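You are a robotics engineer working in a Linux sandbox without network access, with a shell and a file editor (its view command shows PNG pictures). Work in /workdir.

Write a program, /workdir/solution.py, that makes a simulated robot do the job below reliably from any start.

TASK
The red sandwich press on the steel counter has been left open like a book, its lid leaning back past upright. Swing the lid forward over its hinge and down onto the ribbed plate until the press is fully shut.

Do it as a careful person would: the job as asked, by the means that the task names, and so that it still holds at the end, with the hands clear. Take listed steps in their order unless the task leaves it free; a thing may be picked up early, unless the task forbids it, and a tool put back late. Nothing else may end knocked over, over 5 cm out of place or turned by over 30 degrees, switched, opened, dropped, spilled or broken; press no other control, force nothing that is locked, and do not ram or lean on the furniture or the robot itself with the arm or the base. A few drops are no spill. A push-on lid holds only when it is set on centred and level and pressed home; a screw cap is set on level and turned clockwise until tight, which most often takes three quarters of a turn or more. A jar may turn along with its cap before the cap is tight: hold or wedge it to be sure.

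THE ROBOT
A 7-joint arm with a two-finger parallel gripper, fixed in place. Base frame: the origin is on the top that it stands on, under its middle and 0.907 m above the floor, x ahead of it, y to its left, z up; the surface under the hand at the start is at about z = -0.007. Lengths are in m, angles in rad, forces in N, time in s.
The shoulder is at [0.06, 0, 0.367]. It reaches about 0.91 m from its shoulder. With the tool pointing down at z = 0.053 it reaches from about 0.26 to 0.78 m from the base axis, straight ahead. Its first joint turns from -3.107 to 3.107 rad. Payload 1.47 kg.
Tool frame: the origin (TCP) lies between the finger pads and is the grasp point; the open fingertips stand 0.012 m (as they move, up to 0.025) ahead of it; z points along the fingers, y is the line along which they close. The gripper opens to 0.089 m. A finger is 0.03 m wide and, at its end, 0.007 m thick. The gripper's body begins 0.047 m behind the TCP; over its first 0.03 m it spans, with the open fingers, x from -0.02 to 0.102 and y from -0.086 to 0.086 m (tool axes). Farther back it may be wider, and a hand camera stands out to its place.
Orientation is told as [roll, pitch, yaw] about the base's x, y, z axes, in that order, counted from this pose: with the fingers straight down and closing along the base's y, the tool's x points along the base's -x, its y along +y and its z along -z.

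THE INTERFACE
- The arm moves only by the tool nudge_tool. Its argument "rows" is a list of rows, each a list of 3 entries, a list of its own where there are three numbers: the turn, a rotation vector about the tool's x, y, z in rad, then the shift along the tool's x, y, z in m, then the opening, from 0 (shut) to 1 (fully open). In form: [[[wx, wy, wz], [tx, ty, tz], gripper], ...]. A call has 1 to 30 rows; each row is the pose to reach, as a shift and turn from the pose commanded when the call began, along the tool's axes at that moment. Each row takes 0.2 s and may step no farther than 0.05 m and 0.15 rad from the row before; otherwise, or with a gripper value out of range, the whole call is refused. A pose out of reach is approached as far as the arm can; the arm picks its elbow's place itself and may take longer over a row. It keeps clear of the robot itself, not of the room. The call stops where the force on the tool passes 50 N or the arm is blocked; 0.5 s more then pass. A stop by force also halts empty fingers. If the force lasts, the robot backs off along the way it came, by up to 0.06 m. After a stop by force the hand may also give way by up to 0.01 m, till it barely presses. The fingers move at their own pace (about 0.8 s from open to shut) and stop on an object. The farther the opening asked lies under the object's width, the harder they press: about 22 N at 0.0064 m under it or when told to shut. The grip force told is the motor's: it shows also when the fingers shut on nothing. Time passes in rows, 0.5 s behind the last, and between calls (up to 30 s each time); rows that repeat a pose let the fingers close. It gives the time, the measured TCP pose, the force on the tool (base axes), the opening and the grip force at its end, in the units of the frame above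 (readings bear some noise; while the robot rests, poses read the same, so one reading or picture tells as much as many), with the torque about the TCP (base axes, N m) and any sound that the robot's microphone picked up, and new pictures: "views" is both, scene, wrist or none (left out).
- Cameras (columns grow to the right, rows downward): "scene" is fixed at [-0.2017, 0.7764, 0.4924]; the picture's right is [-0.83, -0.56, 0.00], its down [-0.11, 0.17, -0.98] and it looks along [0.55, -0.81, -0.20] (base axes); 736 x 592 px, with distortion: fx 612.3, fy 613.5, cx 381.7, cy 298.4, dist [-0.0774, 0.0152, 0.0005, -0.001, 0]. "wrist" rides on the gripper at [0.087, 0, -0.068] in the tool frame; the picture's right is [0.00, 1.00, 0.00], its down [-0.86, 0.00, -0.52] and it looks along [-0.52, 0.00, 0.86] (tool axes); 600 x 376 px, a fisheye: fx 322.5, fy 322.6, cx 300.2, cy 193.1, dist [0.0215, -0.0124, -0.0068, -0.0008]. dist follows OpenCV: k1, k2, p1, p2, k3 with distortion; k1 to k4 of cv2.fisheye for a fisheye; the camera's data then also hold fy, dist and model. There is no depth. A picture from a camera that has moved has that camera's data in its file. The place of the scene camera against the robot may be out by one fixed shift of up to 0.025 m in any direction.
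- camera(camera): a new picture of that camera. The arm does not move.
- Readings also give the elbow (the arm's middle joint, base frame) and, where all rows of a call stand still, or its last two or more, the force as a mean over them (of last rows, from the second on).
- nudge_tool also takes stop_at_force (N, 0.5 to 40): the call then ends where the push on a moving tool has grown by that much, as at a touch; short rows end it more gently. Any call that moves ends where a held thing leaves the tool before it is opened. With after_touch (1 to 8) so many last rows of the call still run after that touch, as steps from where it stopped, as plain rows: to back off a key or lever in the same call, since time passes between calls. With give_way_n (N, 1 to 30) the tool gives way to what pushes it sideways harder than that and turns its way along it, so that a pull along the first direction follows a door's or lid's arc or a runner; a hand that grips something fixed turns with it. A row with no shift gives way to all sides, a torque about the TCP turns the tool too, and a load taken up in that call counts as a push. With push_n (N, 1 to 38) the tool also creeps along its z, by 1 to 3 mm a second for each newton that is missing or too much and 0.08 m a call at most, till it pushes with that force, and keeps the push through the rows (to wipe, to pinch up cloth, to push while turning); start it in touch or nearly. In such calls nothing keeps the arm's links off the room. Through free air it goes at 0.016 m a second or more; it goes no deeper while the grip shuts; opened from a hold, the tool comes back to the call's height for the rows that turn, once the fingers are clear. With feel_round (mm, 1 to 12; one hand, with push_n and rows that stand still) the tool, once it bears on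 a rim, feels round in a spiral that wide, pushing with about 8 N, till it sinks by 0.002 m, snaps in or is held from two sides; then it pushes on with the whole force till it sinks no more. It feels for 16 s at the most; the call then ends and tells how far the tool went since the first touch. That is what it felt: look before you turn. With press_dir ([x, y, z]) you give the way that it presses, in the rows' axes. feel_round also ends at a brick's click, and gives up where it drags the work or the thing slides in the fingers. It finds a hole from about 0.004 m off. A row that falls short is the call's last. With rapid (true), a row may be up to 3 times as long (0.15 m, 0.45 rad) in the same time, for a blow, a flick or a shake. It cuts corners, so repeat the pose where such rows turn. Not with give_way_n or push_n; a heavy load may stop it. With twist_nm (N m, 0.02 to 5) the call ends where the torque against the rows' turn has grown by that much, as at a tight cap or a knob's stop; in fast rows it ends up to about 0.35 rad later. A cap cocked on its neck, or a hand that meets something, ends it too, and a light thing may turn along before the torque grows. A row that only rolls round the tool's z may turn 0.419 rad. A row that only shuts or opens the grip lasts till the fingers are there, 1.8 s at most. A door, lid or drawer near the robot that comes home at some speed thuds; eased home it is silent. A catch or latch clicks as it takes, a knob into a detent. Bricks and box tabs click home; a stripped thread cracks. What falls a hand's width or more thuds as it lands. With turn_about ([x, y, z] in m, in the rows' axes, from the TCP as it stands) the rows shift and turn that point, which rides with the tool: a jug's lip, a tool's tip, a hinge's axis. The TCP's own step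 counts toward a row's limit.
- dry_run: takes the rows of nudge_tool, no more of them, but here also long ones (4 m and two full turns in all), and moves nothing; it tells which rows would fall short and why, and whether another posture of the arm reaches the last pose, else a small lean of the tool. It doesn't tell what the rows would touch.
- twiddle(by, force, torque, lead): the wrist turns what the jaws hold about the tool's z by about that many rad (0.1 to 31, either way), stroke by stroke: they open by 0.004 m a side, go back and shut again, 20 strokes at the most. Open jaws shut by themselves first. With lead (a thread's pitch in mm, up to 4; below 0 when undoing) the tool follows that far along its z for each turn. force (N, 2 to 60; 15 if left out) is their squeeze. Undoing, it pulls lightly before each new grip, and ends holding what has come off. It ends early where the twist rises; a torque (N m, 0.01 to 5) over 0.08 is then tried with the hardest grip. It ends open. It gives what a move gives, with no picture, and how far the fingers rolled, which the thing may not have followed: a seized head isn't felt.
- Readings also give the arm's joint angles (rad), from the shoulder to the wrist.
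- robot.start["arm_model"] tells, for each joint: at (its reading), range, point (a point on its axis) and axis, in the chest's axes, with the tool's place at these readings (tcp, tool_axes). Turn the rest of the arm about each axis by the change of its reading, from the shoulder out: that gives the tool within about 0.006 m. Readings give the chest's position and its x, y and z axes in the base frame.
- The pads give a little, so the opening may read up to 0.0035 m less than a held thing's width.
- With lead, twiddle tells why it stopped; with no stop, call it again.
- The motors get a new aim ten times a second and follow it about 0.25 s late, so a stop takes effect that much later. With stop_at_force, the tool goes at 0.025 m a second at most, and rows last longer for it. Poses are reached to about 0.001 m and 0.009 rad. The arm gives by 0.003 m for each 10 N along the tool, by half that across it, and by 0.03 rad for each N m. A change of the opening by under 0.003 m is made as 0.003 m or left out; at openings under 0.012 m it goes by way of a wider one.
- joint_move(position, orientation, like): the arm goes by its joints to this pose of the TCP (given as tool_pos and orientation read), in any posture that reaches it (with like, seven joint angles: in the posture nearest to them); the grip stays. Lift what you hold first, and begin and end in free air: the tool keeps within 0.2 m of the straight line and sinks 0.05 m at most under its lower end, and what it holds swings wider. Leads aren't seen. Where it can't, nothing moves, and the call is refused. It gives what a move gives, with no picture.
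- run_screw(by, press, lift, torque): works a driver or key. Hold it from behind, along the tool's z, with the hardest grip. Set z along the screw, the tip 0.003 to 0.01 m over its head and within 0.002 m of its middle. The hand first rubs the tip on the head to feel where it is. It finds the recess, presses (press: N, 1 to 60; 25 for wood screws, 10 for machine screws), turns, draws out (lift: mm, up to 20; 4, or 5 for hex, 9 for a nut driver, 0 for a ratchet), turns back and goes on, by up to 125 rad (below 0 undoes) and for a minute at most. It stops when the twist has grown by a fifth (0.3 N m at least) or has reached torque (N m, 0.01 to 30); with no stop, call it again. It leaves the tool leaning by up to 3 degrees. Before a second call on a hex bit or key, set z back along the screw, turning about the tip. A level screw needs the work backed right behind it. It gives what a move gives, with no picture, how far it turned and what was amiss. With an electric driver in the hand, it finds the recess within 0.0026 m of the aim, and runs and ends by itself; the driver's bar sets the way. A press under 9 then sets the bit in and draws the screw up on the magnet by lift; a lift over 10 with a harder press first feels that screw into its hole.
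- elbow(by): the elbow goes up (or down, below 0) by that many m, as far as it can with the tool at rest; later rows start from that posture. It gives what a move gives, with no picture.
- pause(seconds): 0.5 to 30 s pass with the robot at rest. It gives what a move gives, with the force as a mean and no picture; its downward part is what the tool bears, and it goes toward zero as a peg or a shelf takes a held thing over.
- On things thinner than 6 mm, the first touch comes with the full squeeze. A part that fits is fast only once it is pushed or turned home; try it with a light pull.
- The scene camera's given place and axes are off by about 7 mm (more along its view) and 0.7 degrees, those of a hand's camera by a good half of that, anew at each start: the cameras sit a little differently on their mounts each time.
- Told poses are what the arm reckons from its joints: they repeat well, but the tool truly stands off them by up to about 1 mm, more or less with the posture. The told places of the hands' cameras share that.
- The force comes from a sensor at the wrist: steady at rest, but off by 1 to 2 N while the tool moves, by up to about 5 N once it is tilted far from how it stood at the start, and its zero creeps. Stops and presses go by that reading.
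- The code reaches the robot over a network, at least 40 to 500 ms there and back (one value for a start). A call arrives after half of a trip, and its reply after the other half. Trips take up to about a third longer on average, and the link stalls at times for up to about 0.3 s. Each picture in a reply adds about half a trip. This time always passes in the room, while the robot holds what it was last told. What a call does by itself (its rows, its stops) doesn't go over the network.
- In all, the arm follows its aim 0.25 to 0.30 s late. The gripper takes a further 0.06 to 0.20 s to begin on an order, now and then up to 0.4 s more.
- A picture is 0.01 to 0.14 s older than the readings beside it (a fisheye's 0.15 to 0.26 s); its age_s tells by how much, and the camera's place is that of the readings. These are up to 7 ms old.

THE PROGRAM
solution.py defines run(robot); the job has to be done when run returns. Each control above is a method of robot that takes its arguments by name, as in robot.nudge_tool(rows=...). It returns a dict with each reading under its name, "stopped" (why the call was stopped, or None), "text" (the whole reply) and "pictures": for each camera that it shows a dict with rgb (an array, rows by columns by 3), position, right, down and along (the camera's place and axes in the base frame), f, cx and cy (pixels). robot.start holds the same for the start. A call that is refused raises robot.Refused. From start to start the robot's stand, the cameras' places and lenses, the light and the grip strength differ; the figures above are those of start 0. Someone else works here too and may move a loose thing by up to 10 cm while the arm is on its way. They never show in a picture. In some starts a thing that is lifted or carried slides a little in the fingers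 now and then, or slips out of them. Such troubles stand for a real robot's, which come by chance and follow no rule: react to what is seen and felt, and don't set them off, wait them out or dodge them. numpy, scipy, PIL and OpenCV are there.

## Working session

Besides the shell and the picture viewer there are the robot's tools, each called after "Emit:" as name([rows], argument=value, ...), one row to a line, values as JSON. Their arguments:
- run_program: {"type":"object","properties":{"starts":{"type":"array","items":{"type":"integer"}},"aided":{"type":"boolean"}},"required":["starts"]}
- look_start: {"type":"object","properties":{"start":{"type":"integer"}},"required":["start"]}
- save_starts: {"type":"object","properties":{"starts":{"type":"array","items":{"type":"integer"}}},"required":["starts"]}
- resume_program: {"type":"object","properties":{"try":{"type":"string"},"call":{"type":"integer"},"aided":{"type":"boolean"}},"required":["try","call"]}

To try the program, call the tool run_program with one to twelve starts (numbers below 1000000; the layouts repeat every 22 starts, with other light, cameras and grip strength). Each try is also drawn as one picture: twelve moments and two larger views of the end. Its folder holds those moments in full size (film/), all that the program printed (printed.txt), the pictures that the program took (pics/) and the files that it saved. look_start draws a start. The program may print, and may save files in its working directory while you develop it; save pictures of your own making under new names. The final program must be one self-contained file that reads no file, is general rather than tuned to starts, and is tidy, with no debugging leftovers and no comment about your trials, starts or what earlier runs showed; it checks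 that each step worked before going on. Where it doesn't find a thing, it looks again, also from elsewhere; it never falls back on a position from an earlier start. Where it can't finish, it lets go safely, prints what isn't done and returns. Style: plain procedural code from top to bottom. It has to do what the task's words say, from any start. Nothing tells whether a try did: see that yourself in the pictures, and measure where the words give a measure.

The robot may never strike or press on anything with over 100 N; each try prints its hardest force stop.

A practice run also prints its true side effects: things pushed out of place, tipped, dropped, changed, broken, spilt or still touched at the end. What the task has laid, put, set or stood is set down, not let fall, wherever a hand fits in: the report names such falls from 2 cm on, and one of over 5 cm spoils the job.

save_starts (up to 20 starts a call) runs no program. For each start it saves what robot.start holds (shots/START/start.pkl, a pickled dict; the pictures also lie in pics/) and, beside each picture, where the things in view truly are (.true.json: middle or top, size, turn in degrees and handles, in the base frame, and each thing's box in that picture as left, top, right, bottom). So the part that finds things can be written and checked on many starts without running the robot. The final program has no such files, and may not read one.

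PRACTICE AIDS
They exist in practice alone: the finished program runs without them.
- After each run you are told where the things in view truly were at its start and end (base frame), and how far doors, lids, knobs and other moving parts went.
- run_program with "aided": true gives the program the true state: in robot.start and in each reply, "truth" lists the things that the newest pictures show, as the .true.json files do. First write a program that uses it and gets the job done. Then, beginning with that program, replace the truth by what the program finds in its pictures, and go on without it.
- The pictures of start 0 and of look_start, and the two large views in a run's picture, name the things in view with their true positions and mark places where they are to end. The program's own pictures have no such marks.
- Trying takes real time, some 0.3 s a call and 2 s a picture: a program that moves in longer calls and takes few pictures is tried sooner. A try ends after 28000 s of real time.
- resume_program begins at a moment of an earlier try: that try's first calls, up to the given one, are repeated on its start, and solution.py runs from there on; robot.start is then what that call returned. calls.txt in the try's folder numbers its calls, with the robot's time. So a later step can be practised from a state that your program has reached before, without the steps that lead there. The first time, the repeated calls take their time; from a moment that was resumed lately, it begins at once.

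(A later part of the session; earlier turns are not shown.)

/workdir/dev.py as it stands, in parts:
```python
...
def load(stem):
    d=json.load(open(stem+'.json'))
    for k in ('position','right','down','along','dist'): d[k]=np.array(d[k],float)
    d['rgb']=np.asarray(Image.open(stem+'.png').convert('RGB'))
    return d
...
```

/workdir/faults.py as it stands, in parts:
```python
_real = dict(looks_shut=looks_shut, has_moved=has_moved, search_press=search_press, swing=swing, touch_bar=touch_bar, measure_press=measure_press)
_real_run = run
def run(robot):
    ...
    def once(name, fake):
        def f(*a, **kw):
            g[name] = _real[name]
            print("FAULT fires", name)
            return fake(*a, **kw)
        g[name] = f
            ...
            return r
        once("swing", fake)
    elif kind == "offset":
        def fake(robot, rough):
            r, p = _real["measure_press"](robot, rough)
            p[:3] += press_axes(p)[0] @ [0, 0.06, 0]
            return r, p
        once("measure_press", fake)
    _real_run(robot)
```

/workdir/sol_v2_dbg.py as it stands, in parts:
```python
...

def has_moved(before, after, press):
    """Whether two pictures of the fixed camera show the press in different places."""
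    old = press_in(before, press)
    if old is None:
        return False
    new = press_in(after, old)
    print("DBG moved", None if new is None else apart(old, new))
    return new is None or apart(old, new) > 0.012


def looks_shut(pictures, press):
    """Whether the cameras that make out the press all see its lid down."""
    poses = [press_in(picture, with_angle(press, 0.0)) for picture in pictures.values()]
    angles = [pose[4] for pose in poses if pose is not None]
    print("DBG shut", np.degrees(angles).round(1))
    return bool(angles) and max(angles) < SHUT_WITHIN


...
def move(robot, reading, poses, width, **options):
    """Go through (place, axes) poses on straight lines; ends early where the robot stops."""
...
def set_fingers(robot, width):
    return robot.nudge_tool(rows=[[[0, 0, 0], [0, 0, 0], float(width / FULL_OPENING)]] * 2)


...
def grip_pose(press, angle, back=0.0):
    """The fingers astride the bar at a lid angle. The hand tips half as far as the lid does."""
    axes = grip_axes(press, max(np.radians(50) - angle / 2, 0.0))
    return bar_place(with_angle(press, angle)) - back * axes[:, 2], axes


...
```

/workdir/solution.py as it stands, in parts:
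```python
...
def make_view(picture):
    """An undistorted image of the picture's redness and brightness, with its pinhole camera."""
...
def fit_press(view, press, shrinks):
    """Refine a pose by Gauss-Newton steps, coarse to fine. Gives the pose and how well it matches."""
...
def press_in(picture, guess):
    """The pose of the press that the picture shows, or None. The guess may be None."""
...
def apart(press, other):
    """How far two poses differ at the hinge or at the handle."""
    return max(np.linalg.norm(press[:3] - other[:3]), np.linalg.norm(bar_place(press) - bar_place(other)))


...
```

Emit:
run_program(starts=[0,1,2,3,4,5,6,7,8,9,10,11])

```text
start 0: the program ran to its end; ended at 76 s after 21 calls; force stops 0; side effects: none; picture: runs/008_start0/film.png
truly, at the start (base frame, m): sandwich press plate middle [0.504, 0.084, 0.199], turned to 100.0 degrees (shut 0.0, open 100.0)
truly, at the end (base frame, m): sandwich press plate middle [0.367, 0.21, 0.086], turned to -0.0 degrees (shut 0.0, open 100.0)
truly, parts that move: sandwich press plate turns from 0 (shut) to 100 (open) degrees: 100 at the start, -0 to 100 on the way, -0 at the end; sandwich press switch turns from -7 (shut) to 7 (open) degrees: -7 at the start, -7 to -7 on the way, -7 at the end
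FAULT search
FAULT fires search_press
DBG score 0.75 DBG score 0.69 DBG view [0.4681, 0.1124, 0.0652, 0.8155, 1.7612]
DBG score 0.68 DBG view [0.4706, 0.1172, 0.0659, 0.8247, 1.7503]
DBG touch 0.0640065827210109 [-0.4, 0.3, 1.2] [0.4717, 0.1135, 0.0656, 0.8201, 1.7557]
DBG score 0.76 DBG score 0.75 DBG moved 0.0008551604823238201
DBG width 0.0216
DBG swing 4.0 [-5.5, -0.1, -5.4] 0.0281 None
DBG home -1.0 [-3.8, -1.3, 1.3] [0.182, 0.1913, 0.5602] stopped in row 20: the force on the tool []
DBG score 0.67 DBG score 0.77 DBG shut [-0.  -0.2]
The press is shut.

start 1: the program ran to its end; ended at 148 s after 40 calls; force stops 0; side effects: none; picture: runs/008_start1/film.png
truly, at the start (base frame, m): sandwich press plate middle [0.537, 0.179, 0.198], turned to 100.0 degrees (shut 0.0, open 100.0)
truly, at the end (base frame, m): sandwich press plate middle [0.397, 0.303, 0.085], turned to -0.0 degrees (shut 0.0, open 100.0)
truly, parts that move: sandwich press plate turns from 0 (shut) to 100 (open) degrees: 100 at the start, -0 to 100 on the way, -0 at the end; sandwich press switch turns from -7 (shut) to 7 (open) degrees: -7 at the start, -7 to -7 on the way, -7 at the end
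FAULT swing
DBG score 0.73 DBG score 0.71 DBG view [0.5048, 0.2115, 0.0657, 0.8537, 1.761]
DBG score 0.70 DBG view [0.5041, 0.2078, 0.0656, 0.8586, 1.7537]
DBG touch 0.06241731593615202 [-0.3, 0.1, 0.7] [0.5026, 0.21, 0.0657, 0.8562, 1.7573]
DBG score 0.72 DBG score 0.71 DBG moved 0.0003238538023038671
DBG width 0.0216
FAULT fires swing
DBG swing 34.9 [1.7, 0.5, -2.0] 0.0276 force
DBG width 0.0216
DBG score 0.73 DBG score 0.70 DBG view [0.5048, 0.2113, 0.0662, 0.8546, 1.7512]
DBG score 0.68 DBG view [0.5037, 0.2075, 0.065, 0.8596, 1.7543]
DBG touch 0.06210315188561155 [-0.2, 0.0, 0.8] [0.5023, 0.21, 0.0656, 0.8571, 1.7528]
DBG score 0.72 DBG score 0.71 DBG moved 0.006320981225040979
DBG width 0.0216
DBG swing 4.1 [3.0, -0.4, -2.7] 0.0281 None
DBG home -0.6 [5.4, -2.9, 3.3] [0.1241, 0.237, 0.535] stopped in row 19: the force on the tool []
DBG score 0.67 DBG score 0.77 DBG shut [-1.4 -0.4]
The press is shut.

start 2: the program ran to its end; ended at 151 s after 40 calls; force stops 0; side effects: none; picture: runs/008_start2/film.png
truly, at the start (base frame, m): sandwich press plate middle [0.501, 0.137, 0.196], turned to 100.0 degrees (shut 0.0, open 100.0)
truly, at the end (base frame, m): sandwich press plate middle [0.363, 0.263, 0.083], turned to -0.0 degrees (shut 0.0, open 100.0)
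truly, parts that move: sandwich press plate turns from 0 (shut) to 100 (open) degrees: 100 at the start, -0 to 100 on the way, -0 at the end; sandwich press switch turns from -7 (shut) to 7 (open) degrees: -7 at the start, -7 to -7 on the way, -7 at the end
FAULT swing
DBG score 0.71 DBG score 0.68 DBG view [0.4653, 0.1683, 0.0625, 0.827, 1.7449]
DBG score 0.69 DBG view [0.4692, 0.168, 0.0604, 0.8252, 1.7499]
DBG touch 0.05994007058735151 [-0.2, -0.2, 0.6] [0.4671, 0.1662, 0.0614, 0.8261, 1.7474]
DBG score 0.70 DBG score 0.69 DBG moved 0.0007800753549245714
DBG width 0.0215
FAULT fires swing
DBG swing 34.9 [-1.5, 0.8, -2.5] 0.0275 force
DBG width 0.0215
DBG score 0.70 DBG score 0.68 DBG view [0.4652, 0.1687, 0.062, 0.827, 1.7486]
DBG score 0.68 DBG view [0.4688, 0.1681, 0.0591, 0.8242, 1.7526]
DBG touch 0.06005455330927145 [-0.3, 0.0, 0.8] [0.4667, 0.1666, 0.0605, 0.8256, 1.7506]
DBG score 0.70 DBG score 0.70 DBG moved 0.0006388109744916036
DBG width 0.0215
DBG swing 3.8 [-3.0, -0.2, -3.9] 0.028 None
DBG home -0.6 [0.9, -2.0, 3.7] [0.1549, 0.221, 0.5431] stopped in row 18: the force on the tool []
DBG score 0.71 DBG score 0.76 DBG shut [-0.4 -0.1]
The press is shut.

start 3: the program ran to its end; ended at 112 s after 31 calls; force stops 0; side effects: none; picture: runs/008_start3/film.png
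truly, at the start (base frame, m): sandwich press plate middle [0.509, 0.036, 0.198], turned to 100.0 degrees (shut 0.0, open 100.0)
truly, at the end (base frame, m): sandwich press plate middle [0.386, 0.176, 0.085], turned to -0.0 degrees (shut 0.0, open 100.0)
truly, parts that move: sandwich press plate turns from 0 (shut) to 100 (open) degrees: 100 at the start, -0 to 100 on the way, -0 at the end; sandwich press switch turns from -7 (shut) to 7 (open) degrees: -7 at the start, -7 to -7 on the way, -7 at the end
FAULT offset
DBG score 0.70 FAULT fires measure_press
DBG score 0.70 DBG view [0.4746, 0.0731, 0.0641, 0.7185, 1.7511]
DBG score 0.68 DBG view [0.4802, 0.074, 0.063, 0.7188, 1.7563]
DBG touch None [0.2, -0.1, 0.4] [0.4383, 0.1159, 0.0636, 0.7187, 1.7537]
DBG score 0.70 DBG score 0.70 DBG view [0.4743, 0.0733, 0.0645, 0.7182, 1.7485]
DBG score 0.69 DBG view [0.4804, 0.0736, 0.0624, 0.719, 1.7551]
DBG touch 0.06183745471778418 [-0.4, -0.1, 0.4] [0.4775, 0.0704, 0.0635, 0.7186, 1.7518]
DBG score 0.70 DBG score 0.68 DBG moved 0.0031072706995027566
DBG width 0.0216
DBG swing 3.6 [-2.2, 0.5, -4.3] 0.028 None
DBG home -0.4 [0.4, -1.4, 3.2] [0.1978, 0.1781, 0.562] stopped in row 16: the force on the tool []
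DBG score 0.67 DBG score 0.78 DBG shut [ 0.1 -0.2]
The press is shut.

start 4: the program ran to its end; ended at 225 s after 67 calls; force stops 0; side effects: none; picture: runs/008_start4/film.png
truly, at the start (base frame, m): sandwich press plate middle [0.558, 0.149, 0.198], turned to 100.0 degrees (shut 0.0, open 100.0)
truly, at the end (base frame, m): sandwich press plate middle [0.425, 0.28, 0.085], turned to -0.0 degrees (shut 0.0, open 100.0)
truly, parts that move: sandwich press plate turns from 0 (shut) to 100 (open) degrees: 100 at the start, -0 to 100 on the way, -0 at the end; sandwich press switch turns from -7 (shut) to 7 (open) degrees: -7 at the start, -7 to -7 on the way, -7 at the end
FAULT shut
DBG score 0.74 DBG score 0.73 DBG view [0.5269, 0.1773, 0.0627, 0.806, 1.7419]
DBG score 0.68 DBG view [0.5219, 0.179, 0.0617, 0.8116, 1.7529]
DBG touch 0.062140759973191906 [-0.5, 0.5, 0.7] [0.5252, 0.1807, 0.0622, 0.8088, 1.7474]
DBG score 0.75 DBG score 0.73 DBG moved 0.00045655435045201286
DBG width 0.0216
DBG swing 4.0 [-3.0, 0.7, -1.8] 0.0276 None
DBG home -0.6 [-0.4, -0.6, 4.6] [0.164, 0.224, 0.533] stopped in row 18: the force on the tool []
FAULT fires looks_shut
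DBG score 0.67 DBG score 0.80 DBG view [0.5271, 0.1774, 0.0641, 0.8056, -0.0105]
DBG score 0.78 DBG view [0.5206, 0.1787, 0.0617, 0.8087, -0.0047]
DBG score 0.67 DBG score 0.48 DBG score 0.48 DBG moved None
DBG score 0.67 DBG score 0.80 DBG view [0.5277, 0.1771, 0.0632, 0.808, -0.0102]
DBG score 0.77 DBG view [0.52, 0.1786, 0.0613, 0.807, -0.0028]
DBG score 0.67 DBG score 0.49 DBG score 0.49 DBG moved None
DBG score 0.67 DBG score 0.80 DBG view [0.527, 0.1774, 0.0631, 0.807, -0.0099]
DBG score 0.79 DBG view [0.5204, 0.1783, 0.0618, 0.807, -0.0023]
DBG score 0.67 DBG score 0.48 DBG score 0.48 DBG moved None
DBG score 0.67 DBG score 0.80 DBG view [0.5269, 0.1774, 0.0625, 0.8072, -0.0087]
DBG score 0.78 DBG view [0.5206, 0.1781, 0.0632, 0.8078, -0.0031]
DBG score 0.67 DBG score 0.50 DBG score 0.50 DBG moved None
Shutting the press is not done: the handle could not be taken.

start 5: the program ran to its end; ended at 110 s after 31 calls; force stops 0; side effects: none; picture: runs/008_start5/film.png
truly, at the start (base frame, m): sandwich press plate middle [0.511, 0.119, 0.197], turned to 100.0 degrees (shut 0.0, open 100.0)
truly, at the end (base frame, m): sandwich press plate middle [0.375, 0.247, 0.084], turned to -0.0 degrees (shut 0.0, open 100.0)
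truly, parts that move: sandwich press plate turns from 0 (shut) to 100 (open) degrees: 100 at the start, -0 to 100 on the way, -0 at the end; sandwich press switch turns from -7 (shut) to 7 (open) degrees: -7 at the start, -7 to -7 on the way, -7 at the end
FAULT offset
DBG score 0.74 FAULT fires measure_press
DBG score 0.72 DBG view [0.4782, 0.1533, 0.0568, 0.8184, 1.7545]
DBG score 0.68 DBG view [0.4799, 0.1474, 0.0552, 0.8178, 1.748]
DBG touch None [0.1, -0.2, 0.4] [0.4323, 0.1905, 0.056, 0.8181, 1.7513]
DBG score 0.74 DBG score 0.73 DBG view [0.4776, 0.1536, 0.0571, 0.8171, 1.7488]
DBG score 0.68 DBG view [0.4795, 0.1473, 0.0553, 0.8161, 1.7488]
DBG touch 0.06093454619536892 [-0.2, -0.3, 0.9] [0.4755, 0.1495, 0.0562, 0.8166, 1.7488]
DBG score 0.74 DBG score 0.72 DBG moved 0.0024341325864144243
DBG width 0.0216
DBG swing 4.0 [-1.5, 0.3, -4.5] 0.0275 None
DBG home -0.6 [2.4, -0.9, 1.6] [0.1638, 0.211, 0.5491] stopped in row 18: the force on the tool []
DBG score 0.65 DBG score 0.79 DBG shut [-0.2 -0.6]
The press is shut.

start 6: the program ran to its end; ended at 104 s after 34 calls; force stops 0; side effects: none; picture: runs/008_start6/film.png
truly, at the start (base frame, m): sandwich press plate middle [0.482, 0.081, 0.196], turned to 100.0 degrees (shut 0.0, open 100.0)
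truly, at the end (base frame, m): sandwich press plate middle [0.353, 0.215, 0.083], turned to -0.0 degrees (shut 0.0, open 100.0)
truly, parts that move: sandwich press plate turns from 0 (shut) to 100 (open) degrees: 100 at the start, -0 to 100 on the way, -0 at the end; sandwich press switch turns from -7 (shut) to 7 (open) degrees: -7 at the start, -7 to -7 on the way, -7 at the end
FAULT moved
DBG score 0.74 DBG score 0.75 DBG view [0.4558, 0.1095, 0.0578, 0.7652, 1.748]
DBG score 0.69 DBG view [0.4483, 0.1084, 0.0558, 0.7711, 1.7526]
DBG touch 0.06073509609095207 [-0.6, 0.0, 0.9] [0.4515, 0.1127, 0.0568, 0.7682, 1.7503]
FAULT fires has_moved
DBG score 0.74 DBG score 0.75 DBG view [0.4555, 0.1095, 0.0578, 0.7645, 1.7448]
DBG score 0.69 DBG view [0.4482, 0.1089, 0.0555, 0.7704, 1.7541]
DBG touch 0.06087986973696724 [-0.3, 0.4, 0.6] [0.4515, 0.1129, 0.0566, 0.7675, 1.7495]
DBG score 0.74 DBG score 0.73 DBG moved 0.0013509220791947105
DBG width 0.0212
DBG swing 4.1 [-1.5, 0.3, -4.4] 0.028 None
DBG home -0.7 [0.5, -0.9, 3.5] [0.1621, 0.2049, 0.557] stopped in row 18: the force on the tool []
DBG score 0.77 DBG score 0.79 DBG shut [ 0.3 -0.6]
The press is shut.

start 7: the program ran to its end; ended at 147 s after 40 calls; force stops 0; side effects: none; picture: runs/008_start7/film.png
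truly, at the start (base frame, m): sandwich press plate middle [0.561, 0.136, 0.205], turned to 100.0 degrees (shut 0.0, open 100.0)
truly, at the end (base frame, m): sandwich press plate middle [0.429, 0.268, 0.092], turned to -0.0 degrees (shut 0.0, open 100.0)
truly, parts that move: sandwich press plate turns from 0 (shut) to 100 (open) degrees: 100 at the start, -0 to 100 on the way, -0 at the end; sandwich press switch turns from -7 (shut) to 7 (open) degrees: -7 at the start, -7 to -7 on the way, -7 at the end
FAULT swing
DBG score 0.73 DBG score 0.71 DBG view [0.526, 0.1711, 0.0691, 0.7835, 1.7575]
DBG score 0.69 DBG view [0.5304, 0.1699, 0.0672, 0.7801, 1.761]
DBG touch 0.06985400056381397 [-0.4, 0.0, 1.2] [0.5276, 0.1683, 0.0682, 0.7818, 1.7593]
DBG score 0.73 DBG score 0.72 DBG moved 0.000590822658027752
DBG width 0.0216
FAULT fires swing
DBG swing 34.7 [-2.5, 2.3, -3.7] 0.0275 force
DBG width 0.0216
DBG score 0.73 DBG score 0.71 DBG view [0.5261, 0.1709, 0.0692, 0.7837, 1.7575]
DBG score 0.70 DBG view [0.5301, 0.1697, 0.068, 0.7796, 1.7592]
DBG touch 0.06989033421733415 [-0.4, 0.2, 1.1] [0.5275, 0.1683, 0.0686, 0.7816, 1.7584]
DBG score 0.73 DBG score 0.72 DBG moved 7.809968443974231e-05
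DBG width 0.0216
DBG swing 4.1 [-3.1, 3.4, -5.8] 0.0279 None
DBG home -0.8 [0.5, 0.8, 0.9] [0.142, 0.227, 0.541] stopped in row 19: the force on the tool []
DBG score 0.65 DBG score 0.77 DBG shut [0.5 0.4]
The press is shut.

start 8: the program ran to its end; ended at 153 s after 40 calls; force stops 0; side effects: none; picture: runs/008_start8/film.png
truly, at the start (base frame, m): sandwich press plate middle [0.53, 0.092, 0.204], turned to 100.0 degrees (shut 0.0, open 100.0)
truly, at the end (base frame, m): sandwich press plate middle [0.409, 0.234, 0.091], turned to -0.0 degrees (shut 0.0, open 100.0)
truly, parts that move: sandwich press plate turns from 0 (shut) to 100 (open) degrees: 100 at the start, -0 to 100 on the way, -0 at the end; sandwich press switch turns from -7 (shut) to 7 (open) degrees: -7 at the start, -7 to -7 on the way, -7 at the end
FAULT swing
DBG score 0.75 DBG score 0.73 DBG view [0.5021, 0.1293, 0.0719, 0.6986, 1.7425]
DBG score 0.71 DBG view [0.5041, 0.124, 0.0682, 0.7039, 1.749]
DBG touch 0.06793237131817143 [-0.4, 0.0, 0.8] [0.5005, 0.1257, 0.0701, 0.7013, 1.7458]
DBG score 0.74 DBG score 0.74 DBG moved 0.0002695440631295191
DBG width 0.0216
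FAULT fires swing
DBG swing 35.0 [-0.2, 2.5, -2.3] 0.0276 force
DBG width 0.0216
DBG score 0.74 DBG score 0.73 DBG view [0.5023, 0.1294, 0.0719, 0.6991, 1.7463]
DBG score 0.70 DBG view [0.5041, 0.1236, 0.0682, 0.7042, 1.7489]
DBG touch 0.06815362849512924 [-0.1, -0.1, 0.4] [0.5003, 0.1256, 0.0701, 0.7016, 1.7476]
DBG score 0.74 DBG score 0.73 DBG moved 7.289714193344116e-05
DBG width 0.0216
DBG swing 3.6 [-0.4, 0.5, -4.3] 0.0276 None
DBG home -0.6 [2.6, -0.7, 2.5] [0.1731, 0.211, 0.5441] stopped in row 18: the force on the tool []
DBG score 0.69 DBG score 0.79 DBG shut [ 0.  -0.5]
The press is shut.

start 9: the program ran to its end; ended at 140 s after 40 calls; force stops 0; side effects: none; picture: runs/008_start9/film.png
truly, at the start (base frame, m): sandwich press plate middle [0.513, 0.097, 0.204], turned to 100.0 degrees (shut 0.0, open 100.0)
truly, at the end (base frame, m): sandwich press plate middle [0.374, 0.221, 0.091], turned to -0.0 degrees (shut 0.0, open 100.0)
truly, parts that move: sandwich press plate turns from 0 (shut) to 100 (open) degrees: 100 at the start, -0 to 100 on the way, -0 at the end; sandwich press switch turns from -7 (shut) to 7 (open) degrees: -7 at the start, -7 to -7 on the way, -7 at the end
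FAULT swing
DBG score 0.73 DBG score 0.70 DBG view [0.4746, 0.1297, 0.0717, 0.8403, 1.7495]
DBG score 0.70 DBG view [0.4806, 0.1316, 0.0695, 0.8396, 1.758]
DBG touch 0.06807212629021137 [-0.4, 0.7, 1.0] [0.4785, 0.1276, 0.0706, 0.84, 1.7538]
DBG score 0.72 DBG score 0.72 DBG moved 0.0004687165037297034
DBG width 0.0218
FAULT fires swing
DBG swing 34.7 [-2.0, 1.6, -1.7] 0.0279 force
DBG width 0.0218
DBG score 0.73 DBG score 0.68 DBG view [0.4747, 0.1298, 0.0709, 0.8416, 1.7535]
DBG score 0.70 DBG view [0.4799, 0.1314, 0.0693, 0.8398, 1.7606]
DBG touch 0.06839639393843194 [-0.6, 0.4, 0.5] [0.4781, 0.128, 0.0701, 0.8407, 1.757]
DBG score 0.73 DBG score 0.72 DBG moved 0.0023267370917993504
DBG width 0.0218
DBG swing 3.9 [-3.5, -0.2, -4.0] 0.0286 None
DBG home -0.7 [1.0, -1.7, 2.9] [0.1821, 0.1929, 0.5589] stopped in row 19: the force on the tool []
DBG score 0.67 DBG score 0.80 DBG shut [-0.1 -0.2]
The press is shut.

start 10: the program ran to its end; ended at 104 s after 34 calls; force stops 0; side effects: none; picture: runs/008_start10/film.png
truly, at the start (base frame, m): sandwich press plate middle [0.542, 0.099, 0.2], turned to 100.0 degrees (shut 0.0, open 100.0)
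truly, at the end (base frame, m): sandwich press plate middle [0.421, 0.242, 0.087], turned to -0.0 degrees (shut 0.0, open 100.0)
truly, parts that move: sandwich press plate turns from 0 (shut) to 100 (open) degrees: 100 at the start, -0 to 100 on the way, -0 at the end; sandwich press switch turns from -7 (shut) to 7 (open) degrees: -7 at the start, -7 to -7 on the way, -7 at the end
FAULT moved
DBG score 0.75 DBG score 0.72 DBG view [0.513, 0.1389, 0.0666, 0.7055, 1.7547]
DBG score 0.72 DBG view [0.5157, 0.1337, 0.0663, 0.7088, 1.7551]
DBG touch 0.06515054426615163 [-0.6, 0.2, 1.1] [0.5118, 0.1349, 0.0664, 0.7071, 1.7549]
FAULT fires has_moved
DBG score 0.76 DBG score 0.72 DBG view [0.5128, 0.1387, 0.0671, 0.7046, 1.7494]
DBG score 0.75 DBG view [0.5158, 0.1338, 0.0663, 0.7087, 1.7557]
DBG touch 0.06518778338419418 [0.1, 0.0, 0.3] [0.5119, 0.1348, 0.0667, 0.7067, 1.7525]
DBG score 0.76 DBG score 0.75 DBG moved 0.0002739585786955946
DBG width 0.0216
DBG swing 3.8 [-0.9, 0.6, -4.5] 0.0276 None
DBG home -0.6 [2.7, 0.2, 2.2] [0.1509, 0.221, 0.5441] stopped in row 17: the force on the tool []
DBG score 0.73 DBG score 0.79 DBG shut [ 0.8 -0.7]
The press is shut.

start 11: the program ran to its end; ended at 107 s after 31 calls; force stops 0; side effects: none; picture: runs/008_start11/film.png
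truly, at the start (base frame, m): sandwich press plate middle [0.558, 0.098, 0.2], turned to 100.0 degrees (shut 0.0, open 100.0)
truly, at the end (base frame, m): sandwich press plate middle [0.427, 0.23, 0.087], turned to -0.0 degrees (shut 0.0, open 100.0)
truly, parts that move: sandwich press plate turns from 0 (shut) to 100 (open) degrees: 100 at the start, -0 to 100 on the way, -0 at the end; sandwich press switch turns from -7 (shut) to 7 (open) degrees: -7 at the start, -7 to -7 on the way, -7 at the end
FAULT offset
DBG score 0.74 FAULT fires measure_press
DBG score 0.74 DBG view [0.5208, 0.1341, 0.0681, 0.776, 1.7577]
DBG score 0.69 DBG view [0.5291, 0.135, 0.0685, 0.7846, 1.7448]
DBG touch None [-0.1, 0.1, 0.2] [0.4832, 0.173, 0.0683, 0.7803, 1.7513]
DBG score 0.74 DBG score 0.74 DBG view [0.5206, 0.134, 0.0692, 0.7764, 1.7461]
DBG score 0.70 DBG view [0.5289, 0.1353, 0.0683, 0.7853, 1.7458]
DBG touch 0.0642444831519226 [-0.2, 0.1, 0.6] [0.5254, 0.1304, 0.0688, 0.7809, 1.7459]
DBG score 0.74 DBG score 0.73 DBG moved 0.000329399222866778
DBG width 0.0215
DBG swing 3.7 [-2.3, 0.9, -4.9] 0.0281 None
DBG home -0.8 [1.2, -1.0, 0.6] [0.169, 0.2049, 0.554] stopped in row 18: the force on the tool []
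DBG score 0.74 DBG score 0.82 DBG shut [ 0.1 -0.4]
The press is shut.
```

```bash
cd /workdir && ls runs/008_start4/pics | head -60; sed -n 18,36p runs/008_start4/calls.txt | cut -c1-200
```

```text
000_scene.json
000_scene.png
000_wrist.json
000_wrist.png
004_scene.json
004_scene.png
004_wrist.json
004_wrist.png
006_scene.json
006_scene.png
006_wrist.json
006_wrist.png
013_scene.json
013_scene.png
025_scene.json
025_scene.png
025_wrist.json
025_wrist.png
028_scene.json
028_scene.png
028_wrist.json
028_wrist.png
030_scene.json
030_scene.png
030_wrist.json
030_wrist.png
034_scene.json
034_scene.png
039_scene.json
039_scene.png
039_wrist.json
039_wrist.png
042_scene.json
042_scene.png
042_wrist.json
042_wrist.png
044_scene.json
044_scene.png
044_wrist.json
044_wrist.png
048_scene.json
048_scene.png
053_scene.json
053_scene.png
053_wrist.json
053_wrist.png
056_scene.json
056_scene.png
056_wrist.json
056_wrist.png
058_scene.json
058_scene.png
058_wrist.json
058_wrist.png
062_scene.json
062_scene.png
067_scene.json
067_scene.png
067_wrist.json
067_wrist.png
18 69.9 s nudge_tool
19 71.5 s nudge_tool
20 75.5 s joint_move
21 76.5 s nudge_tool
22 77.5 s nudge_tool
23 82.1 s nudge_tool
24 83.0 s nudge_tool
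25 86.2 s nudge_tool
26 91.8 s nudge_tool
27 95.4 s nudge_tool
28 99.0 s nudge_tool
29 102.6 s nudge_tool
30 107.6 s nudge_tool
31 109.2 s nudge_tool
32 113.1 s joint_move
33 114.1 s nudge_tool
34 115.1 s nudge_tool
35 120.2 s nudge_tool
36 121.2 s nudge_tool
```

View /workdir/runs/008_start4/pics/034_scene.png

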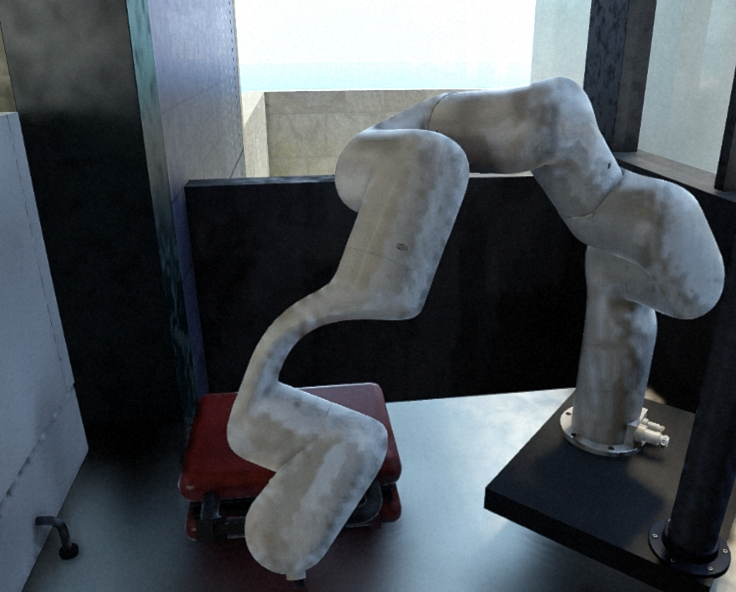

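```bash
cd /workdir && cp sol_v2_dbg.py solution.py && cat dev.py | head -40; cat runs/008_start4/pics/034_scene.json | head -30
```

```text
import numpy as np, json, cv2, pickle, glob, re
from PIL import Image
UP=np.array([0,0,1.])
def load(stem):
    d=json.load(open(stem+'.json'))
    for k in ('position','right','down','along','dist'): d[k]=np.array(d[k],float)
    d['rgb']=np.asarray(Image.open(stem+'.png').convert('RGB'))
    return d
def project(pic,P):
    q=(np.asarray(P,float)-pic['position'])@np.array([pic['right'],pic['down'],pic['along']]).T
    k=pic['dist']
    if pic['model']=='fisheye':
        r=np.hypot(q[...,0],q[...,1])+1e-12; t=np.arctan2(r,q[...,2]); t2=t*t
        s=t*(1+t2*(k[0]+t2*(k[1]+t2*(k[2]+t2*k[3]))))/r
        x,y=q[...,0]*s,q[...,1]*s
    else:
        u,v=q[...,0]/q[...,2],q[...,1]/q[...,2]; r2=u*u+v*v
        s=1+r2*(k[0]+r2*(k[1]+r2*k[4]))
        x=u*s+2*k[2]*u*v+k[3]*(r2+2*u*u); y=v*s+k[2]*(r2+2*v*v)+2*k[3]*u*v
    return np.stack([pic['f']*x+pic['cx'],pic['fy']*y+pic['cy']],-1)
def ray(pic,uv):
    K=np.array([[pic['f'],0,pic['cx']],[0,pic['fy'],pic['cy']],[0,0,1]])
    uv=np.array(uv,float).reshape(-1,1,2)
    n=(cv2.fisheye.undistortPoints(uv,K,pic['dist']) if pic['model']=='fisheye' else cv2.undistortPoints(uv,K,pic['dist'])).reshape(-1,2)
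    d=np.c_[n,np.ones(len(n))]@np.array([pic['right'],pic['down'],pic['along']])
    return d/np.linalg.norm(d,axis=1)[:,None]
def frame(pose):
    c,s=np.cos(pose[3]),np.sin(pose[3])
    return np.array(pose[:3]),np.array([[c,-s,0],[s,c,0],[0,0,1]])
def truth_pose(t):
    piv=np.array(t['pivot']); a=np.array(t['axis'])
    return np.array([*piv,np.arctan2(a[1],a[0]),np.radians(t['now'])])
def truth(i):
    for n in ('scene','wrist'):
        for t in json.load(open(f'/workdir/shots/{i}/pics/000_{n}.true.json'))['things']:
            if t['name'].endswith('plate'): return truth_pose(t)
def ortho(pic,o,u,v,ur,vr,res=0.001,grid=0.05,gamma=0.6):
    U,V=np.meshgrid(np.arange(ur[0],ur[1],res),np.arange(vr[1],vr[0],-res))
    uv=project(pic,o+U[...,None]*u+V[...,None]*v).astype('float32')
    im=cv2.remap(pic['rgb'],uv[...,0],uv[...,1],cv2.INTER_CUBIC)
{"position": [-0.1438, 0.7813, 0.631], "right": [-0.7894, -0.6138, 0.0], "down": [-0.2342, 0.3012, -0.9244], "along": [0.5674, -0.7297, -0.3815], "f": 619.3, "cx": 381.7, "cy": 298.4, "fy": 620.6, "dist": [-0.0774, 0.0152, 0.0005, -0.001, 0], "model": "radial", "age_s": 0.109}
```

```bash
cd /workdir && cat > t8.py <<'EOF'
import numpy as np, dev, glob
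from solution import *
rng=np.random.default_rng(0)
cases=[('runs/008_start4/pics/030','runs/008_start4/pics/034',[0.5252,0.1807,0.0622,0.8088,0]),
       ('runs/008_start4/pics/006','runs/008_start4/pics/013',[0.5252,0.1807,0.0622,0.8088,1.75]),
       ('runs/008_start1/pics/006','runs/008_start1/pics/013',[0.5026, 0.21, 0.0657, 0.8562, 1.7573]),
       ('runs/008_start6/pics/006','runs/008_start6/pics/013',[0.4515, 0.1127, 0.0568, 0.7682, 1.7503])]
for a,b,p in cases:
    old=press_in(dev.load(a+'_scene'),np.array(p)); v=make_view(dev.load(b+'_scene'))
    for sh in ((4,2,1),(2,1)):
        new,s=fit_press(v,old,sh); print('\nstill',sh,round(s,2),round(apart(old,new),4))
        out=[]
        for i in range(24):
            d=rng.uniform(.015,.1); t=rng.uniform(0,6.28); o=old+[d*np.cos(t),d*np.sin(t),0,0,0]
            new,s=fit_press(v,o,sh)
            if apart(o,new)<0.012: out.append((round(d,3),round(s,2)))
        print(' unmoved-looking',out)
EOF
python3 t8.py
```

```text
DBG score 0.67 
still (4, 2, 1) 0.48 0.0014
 unmoved-looking [(0.074, np.float32(0.22))]

still (2, 1) 0.48 0.0016
 unmoved-looking [(0.044, np.float32(0.19)), (0.035, np.float32(0.15))]
DBG score 0.75 
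still (4, 2, 1) 0.73 0.0009
 unmoved-looking []

still (2, 1) 0.73 0.001
 unmoved-looking []
DBG score 0.72 
still (4, 2, 1) 0.71 0.0007
 unmoved-looking [(0.089, np.float32(0.43)), (0.057, np.float32(0.48))]

still (2, 1) 0.71 0.0008
 unmoved-looking [(0.061, np.float32(0.47))]
DBG score 0.75 
still (4, 2, 1) 0.73 0.0009
 unmoved-looking [(0.051, np.float32(0.4))]

still (2, 1) 0.73 0.0009
 unmoved-looking [(0.044, np.float32(0.27))]
```

```bash
cd /workdir && python3 - <<'EOF'
s=open('sol_v2_dbg.py').read()
old=s[s.index('def has_moved'):s.index('def looks_shut')]
new='''def has_moved(before, after, press):
    """Whether two pictures of the fixed camera both show the press, and in different places."""
    old, new = press_in(before, press), press_in(after, press)
    print("DBG moved", None if new is None or old is None else apart(old, new))
    return old is not None and new is not None and apart(old, new) > 0.012


'''
open('sol_v3_dbg.py','w').write(s.replace(old,new))
f=open('faults.py').read()
f=f.replace('''    _real_run(robot)''','''    elif kind == "slip":
        def fake(robot, reading, press, angle, step, force):
            r = _real["swing"](robot, reading, press, np.radians(82), step, force)
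            r = set_fingers(robot, 0.05)
            r = move(robot, r, [grip_pose(press, np.radians(82), 0.05)], 0.05)
            r = dict(r); r["stopped"] = "the held thing left the tool"
            return r
        once("swing", fake)
    _real_run(robot)''')
open('faults.py','w').write(f)
EOF
(cat sol_v3_dbg.py; echo 'KINDS = ["shut","slip"]'; cat faults.py) > solution.py && python3 -c "import solution"
```

```text
(no output)
```

Emit:
run_program(starts=[0,1,3,4,6,7])

```text
start 0: the program ran to its end; ended at 124 s after 35 calls; force stops 0; side effects: none; picture: runs/009_start0/film.png
truly, at the start (base frame, m): sandwich press plate middle [0.504, 0.084, 0.199], turned to 100.0 degrees (shut 0.0, open 100.0)
truly, at the end (base frame, m): sandwich press plate middle [0.367, 0.21, 0.086], turned to -0.0 degrees (shut 0.0, open 100.0)
truly, parts that move: sandwich press plate turns from 0 (shut) to 100 (open) degrees: 100 at the start, -0 to 100 on the way, -0 at the end; sandwich press switch turns from -7 (shut) to 7 (open) degrees: -7 at the start, -7 to -7 on the way, -7 at the end
FAULT shut
DBG score 0.75 DBG score 0.69 DBG view [0.4681, 0.1125, 0.066, 0.8159, 1.7507]
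DBG score 0.67 DBG view [0.4711, 0.1176, 0.0668, 0.8262, 1.7481]
DBG touch 0.06377322138891472 [-0.4, 0.0, 0.7] [0.4721, 0.1136, 0.0664, 0.8211, 1.7494]
DBG score 0.76 DBG score 0.74 DBG moved 0.0005146850843941856
DBG width 0.0216
DBG swing 3.7 [-5.6, 1.2, -5.4] 0.0281 None
DBG home -1.1 [-4.2, -1.2, 1.9] [0.1811, 0.1921, 0.5601] stopped in row 18: the force on the tool []
FAULT fires looks_shut
DBG score 0.67 DBG score 0.70 DBG view [0.4691, 0.1129, 0.0743, 0.8206, -0.062]
DBG score 0.76 DBG view [0.4688, 0.1165, 0.0651, 0.8183, -0.0051]
DBG score 0.67 DBG score 0.49 DBG score 0.48 DBG moved None
DBG width 0.0216
DBG swing 3.9 [-10.2, 4.4, -5.5] 0.0293 None
DBG home -1.5 [-3.6, -0.3, 1.1] [0.1701, 0.1969, 0.561] stopped in row 20: the force on the tool []
DBG score 0.67 DBG score 0.77 DBG shut [-0. -0.]
The press is shut.

start 1: the program ran to its end; ended at 124 s after 35 calls; force stops 0; side effects: none; picture: runs/009_start1/film.png
truly, at the start (base frame, m): sandwich press plate middle [0.537, 0.179, 0.198], turned to 100.0 degrees (shut 0.0, open 100.0)
truly, at the end (base frame, m): sandwich press plate middle [0.397, 0.303, 0.085], turned to -0.0 degrees (shut 0.0, open 100.0)
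truly, parts that move: sandwich press plate turns from 0 (shut) to 100 (open) degrees: 100 at the start, -0 to 100 on the way, -0 at the end; sandwich press switch turns from -7 (shut) to 7 (open) degrees: -7 at the start, -7 to -7 on the way, -7 at the end
FAULT shut
DBG score 0.73 DBG score 0.70 DBG view [0.5049, 0.2116, 0.0655, 0.8543, 1.7593]
DBG score 0.70 DBG view [0.5041, 0.208, 0.0653, 0.8574, 1.7543]
DBG touch 0.06258348364781618 [-0.7, -0.1, 0.7] [0.5027, 0.2102, 0.0654, 0.8558, 1.7568]
DBG score 0.72 DBG score 0.71 DBG moved 9.369485442624394e-05
DBG width 0.0216
DBG swing 3.9 [1.3, -2.0, -3.7] 0.0281 None
DBG home -0.8 [5.5, -2.7, 3.2] [0.119, 0.2388, 0.5349] stopped in row 18: the force on the tool []
FAULT fires looks_shut
DBG score 0.67 DBG score 0.74 DBG view [0.5052, 0.211, 0.0725, 0.852, -0.0408]
DBG score 0.78 DBG view [0.502, 0.2066, 0.067, 0.8552, -0.0105]
DBG score 0.67 DBG score 0.53 DBG score 0.53 DBG moved None
DBG width 0.0216
DBG swing 3.9 [1.2, -0.5, -3.5] 0.0281 None
DBG home -0.7 [5.1, -2.9, 3.5] [0.112, 0.24, 0.535] stopped in row 18: the force on the tool []
DBG score 0.67 DBG score 0.76 DBG shut [-0.2 -1. ]
The press is shut.

start 3: the program ran to its end; ended at 124 s after 38 calls; force stops 0; side effects: none; picture: runs/009_start3/film.png
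truly, at the start (base frame, m): sandwich press plate middle [0.509, 0.036, 0.198], turned to 100.0 degrees (shut 0.0, open 100.0)
truly, at the end (base frame, m): sandwich press plate middle [0.386, 0.176, 0.085], turned to -0.0 degrees (shut 0.0, open 100.0)
truly, parts that move: sandwich press plate turns from 0 (shut) to 100 (open) degrees: 100 at the start, -0 to 100 on the way, -0 at the end; sandwich press switch turns from -7 (shut) to 7 (open) degrees: -7 at the start, -7 to -7 on the way, -7 at the end
FAULT slip
DBG score 0.70 DBG score 0.69 DBG view [0.4745, 0.0731, 0.0664, 0.7202, 1.737]
DBG score 0.69 DBG view [0.4805, 0.0735, 0.0627, 0.7185, 1.7538]
DBG touch 0.0614104445554251 [-0.5, -0.3, 0.5] [0.4777, 0.0703, 0.0645, 0.7193, 1.7454]
DBG score 0.70 DBG score 0.68 DBG moved 0.0004994413508384674
DBG width 0.0216
FAULT fires swing
DBG swing 81.4 [0.1, 0.0, -0.4] 0.05 the held thing left the tool
DBG width 0.0
DBG score 0.69 DBG score 0.72 DBG view [0.4743, 0.0735, 0.064, 0.7185, 1.4455]
DBG score 0.71 DBG view [0.4799, 0.0735, 0.06, 0.7164, 1.4486]
DBG score 0.68 DBG score 0.67 DBG moved 0.0011181622398287042
DBG width 0.0212
DBG swing 3.8 [-1.7, 0.5, -4.3] 0.028 None
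DBG home -0.2 [0.7, -1.0, 2.9] [0.1981, 0.1778, 0.562] stopped in row 17: the force on the tool []
DBG score 0.67 DBG score 0.78 DBG shut [ 0.1 -0.6]
The press is shut.

start 4: the program ran to its end; ended at 117 s after 38 calls; force stops 0; side effects: none; picture: runs/009_start4/film.png
truly, at the start (base frame, m): sandwich press plate middle [0.558, 0.149, 0.198], turned to 100.0 degrees (shut 0.0, open 100.0)
truly, at the end (base frame, m): sandwich press plate middle [0.425, 0.28, 0.085], turned to -0.0 degrees (shut 0.0, open 100.0)
truly, parts that move: sandwich press plate turns from 0 (shut) to 100 (open) degrees: 100 at the start, -0 to 100 on the way, -0 at the end; sandwich press switch turns from -7 (shut) to 7 (open) degrees: -7 at the start, -7 to -7 on the way, -7 at the end
FAULT slip
DBG score 0.74 DBG score 0.73 DBG view [0.5267, 0.1776, 0.0628, 0.8054, 1.7515]
DBG score 0.69 DBG view [0.5212, 0.1796, 0.0599, 0.811, 1.7589]
DBG touch 0.06286956302617275 [-0.3, -0.1, 0.6] [0.5249, 0.1814, 0.0614, 0.8082, 1.7552]
DBG score 0.74 DBG score 0.73 DBG moved 0.000131794642692112
DBG width 0.0216
FAULT fires swing
DBG swing 81.5 [-0.6, 0.0, 0.9] 0.05 the held thing left the tool
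DBG width 0.0
DBG score 0.72 DBG score 0.74 DBG view [0.5275, 0.1776, 0.0619, 0.8091, 1.4394]
DBG score 0.70 DBG view [0.5213, 0.1788, 0.0589, 0.8093, 1.4489]
DBG score 0.71 DBG score 0.71 DBG moved 0.0012681863413499812
DBG width 0.0216
DBG swing 3.9 [-4.0, 1.5, -1.8] 0.0281 None
DBG home -0.7 [0.2, -0.1, 3.8] [0.153, 0.2271, 0.5361] stopped in row 18: the force on the tool []
DBG score 0.67 DBG score 0.77 DBG shut [-0.  -0.3]
The press is shut.

start 6: the program ran to its end; ended at 117 s after 35 calls; force stops 0; side effects: none; picture: runs/009_start6/film.png
truly, at the start (base frame, m): sandwich press plate middle [0.482, 0.081, 0.196], turned to 100.0 degrees (shut 0.0, open 100.0)
truly, at the end (base frame, m): sandwich press plate middle [0.353, 0.215, 0.083], turned to -0.0 degrees (shut 0.0, open 100.0)
truly, parts that move: sandwich press plate turns from 0 (shut) to 100 (open) degrees: 100 at the start, -0 to 100 on the way, -0 at the end; sandwich press switch turns from -7 (shut) to 7 (open) degrees: -7 at the start, -7 to -7 on the way, -7 at the end
FAULT shut
DBG score 0.74 DBG score 0.75 DBG view [0.4556, 0.1098, 0.0587, 0.7649, 1.7403]
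DBG score 0.71 DBG view [0.4484, 0.1087, 0.0554, 0.7703, 1.7534]
DBG touch 0.06050383060822495 [-0.7, 0.5, 0.9] [0.4515, 0.1128, 0.0571, 0.7676, 1.7468]
DBG score 0.75 DBG score 0.73 DBG moved 0.00035261009148021923
DBG width 0.0216
DBG swing 3.9 [-1.6, 0.3, -4.1] 0.028 None
DBG home -0.7 [0.0, -1.1, 3.2] [0.1592, 0.2061, 0.5581] stopped in row 18: the force on the tool []
FAULT fires looks_shut
DBG score 0.77 DBG score 0.76 DBG view [0.4563, 0.1099, 0.0613, 0.7682, -0.0334]
DBG score 0.81 DBG view [0.4463, 0.1076, 0.0585, 0.766, -0.0139]
DBG score 0.77 DBG score 0.50 DBG score 0.50 DBG moved None
DBG width 0.0216
DBG swing 3.8 [-3.0, 3.4, -4.3] 0.0284 None
DBG home -0.7 [0.1, -1.0, 2.7] [0.1569, 0.2059, 0.5581] stopped in row 18: the force on the tool []
DBG score 0.77 DBG score 0.80 DBG shut [ 0.3 -0.7]
The press is shut.

start 7: the program ran to its end; ended at 123 s after 35 calls; force stops 0; side effects: none; picture: runs/009_start7/film.png
truly, at the start (base frame, m): sandwich press plate middle [0.561, 0.136, 0.205], turned to 100.0 degrees (shut 0.0, open 100.0)
truly, at the end (base frame, m): sandwich press plate middle [0.429, 0.268, 0.092], turned to -0.0 degrees (shut 0.0, open 100.0)
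truly, parts that move: sandwich press plate turns from 0 (shut) to 100 (open) degrees: 100 at the start, -0 to 100 on the way, -0 at the end; sandwich press switch turns from -7 (shut) to 7 (open) degrees: -7 at the start, -7 to -7 on the way, -7 at the end
FAULT shut
DBG score 0.73 DBG score 0.72 DBG view [0.5258, 0.1713, 0.0691, 0.7835, 1.7585]
DBG score 0.71 DBG view [0.5303, 0.1702, 0.0682, 0.7794, 1.7591]
DBG touch 0.06992012142950477 [-0.3, 0.1, 1.0] [0.5275, 0.1685, 0.0687, 0.7815, 1.7588]
DBG score 0.73 DBG score 0.72 DBG moved 0.0006754567309052288
DBG width 0.0216
DBG swing 3.9 [-2.5, 2.7, -5.7] 0.0275 None
DBG home -0.8 [1.2, 0.6, 0.7] [0.1549, 0.223, 0.5398] stopped in row 19: the force on the tool []
FAULT fires looks_shut
DBG score 0.65 DBG score 0.72 DBG view [0.5266, 0.1699, 0.0673, 0.7804, 0.018]
DBG score 0.78 DBG view [0.5295, 0.1689, 0.0699, 0.7825, -0.0094]
DBG score 0.65 DBG score 0.45 DBG score 0.45 DBG moved None
DBG width 0.0216
DBG swing 4.1 [-8.0, 6.2, -5.8] 0.0288 None
DBG home -1.7 [0.8, 0.5, 0.7] [0.152, 0.2269, 0.5361] stopped in row 21: the force on the tool []
DBG score 0.64 DBG score 0.77 DBG shut [ 0.5 -0. ]
The press is shut.
```

```bash
cd /workdir && grep -v DBG sol_v3_dbg.py > solution.py && python3 -c "import solution" && grep -nE "DBG|FAULT|open\(|truth|print" solution.py; awk 'length>112' solution.py; wc -l solution.py; (python3 -m pyflakes solution.py 2>&1 | head); python3 - <<'EOF'
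import ast,collections
t=ast.parse(open('/workdir/solution.py').read())
loads=collections.Counter(n.id for n in ast.walk(t) if isinstance(n,ast.Name) and isinstance(n.ctx,ast.Load))
print('unused:',{n.id for n in ast.walk(t) if isinstance(n,ast.Name) and isinstance(n.ctx,ast.Store) and not loads[n.id]},[f.name for f in t.body if isinstance(f,ast.FunctionDef) and not loads[f.name]])
EOF
cp solution.py sol_final.py; md5sum solution.py
```

```text
459:    print(f"Shutting the press is not done: {trouble}." if trouble else "The press is shut.")
            place = (complex(*last[:2]) * heading - complex(*press[:2]) * last_heading) / (heading - last_heading)
459 solution.py
python3.13: No module named pyflakes
unused: {'_'} ['run']
9e056b37a50d34ec0b4051abe92858fc  solution.py
```

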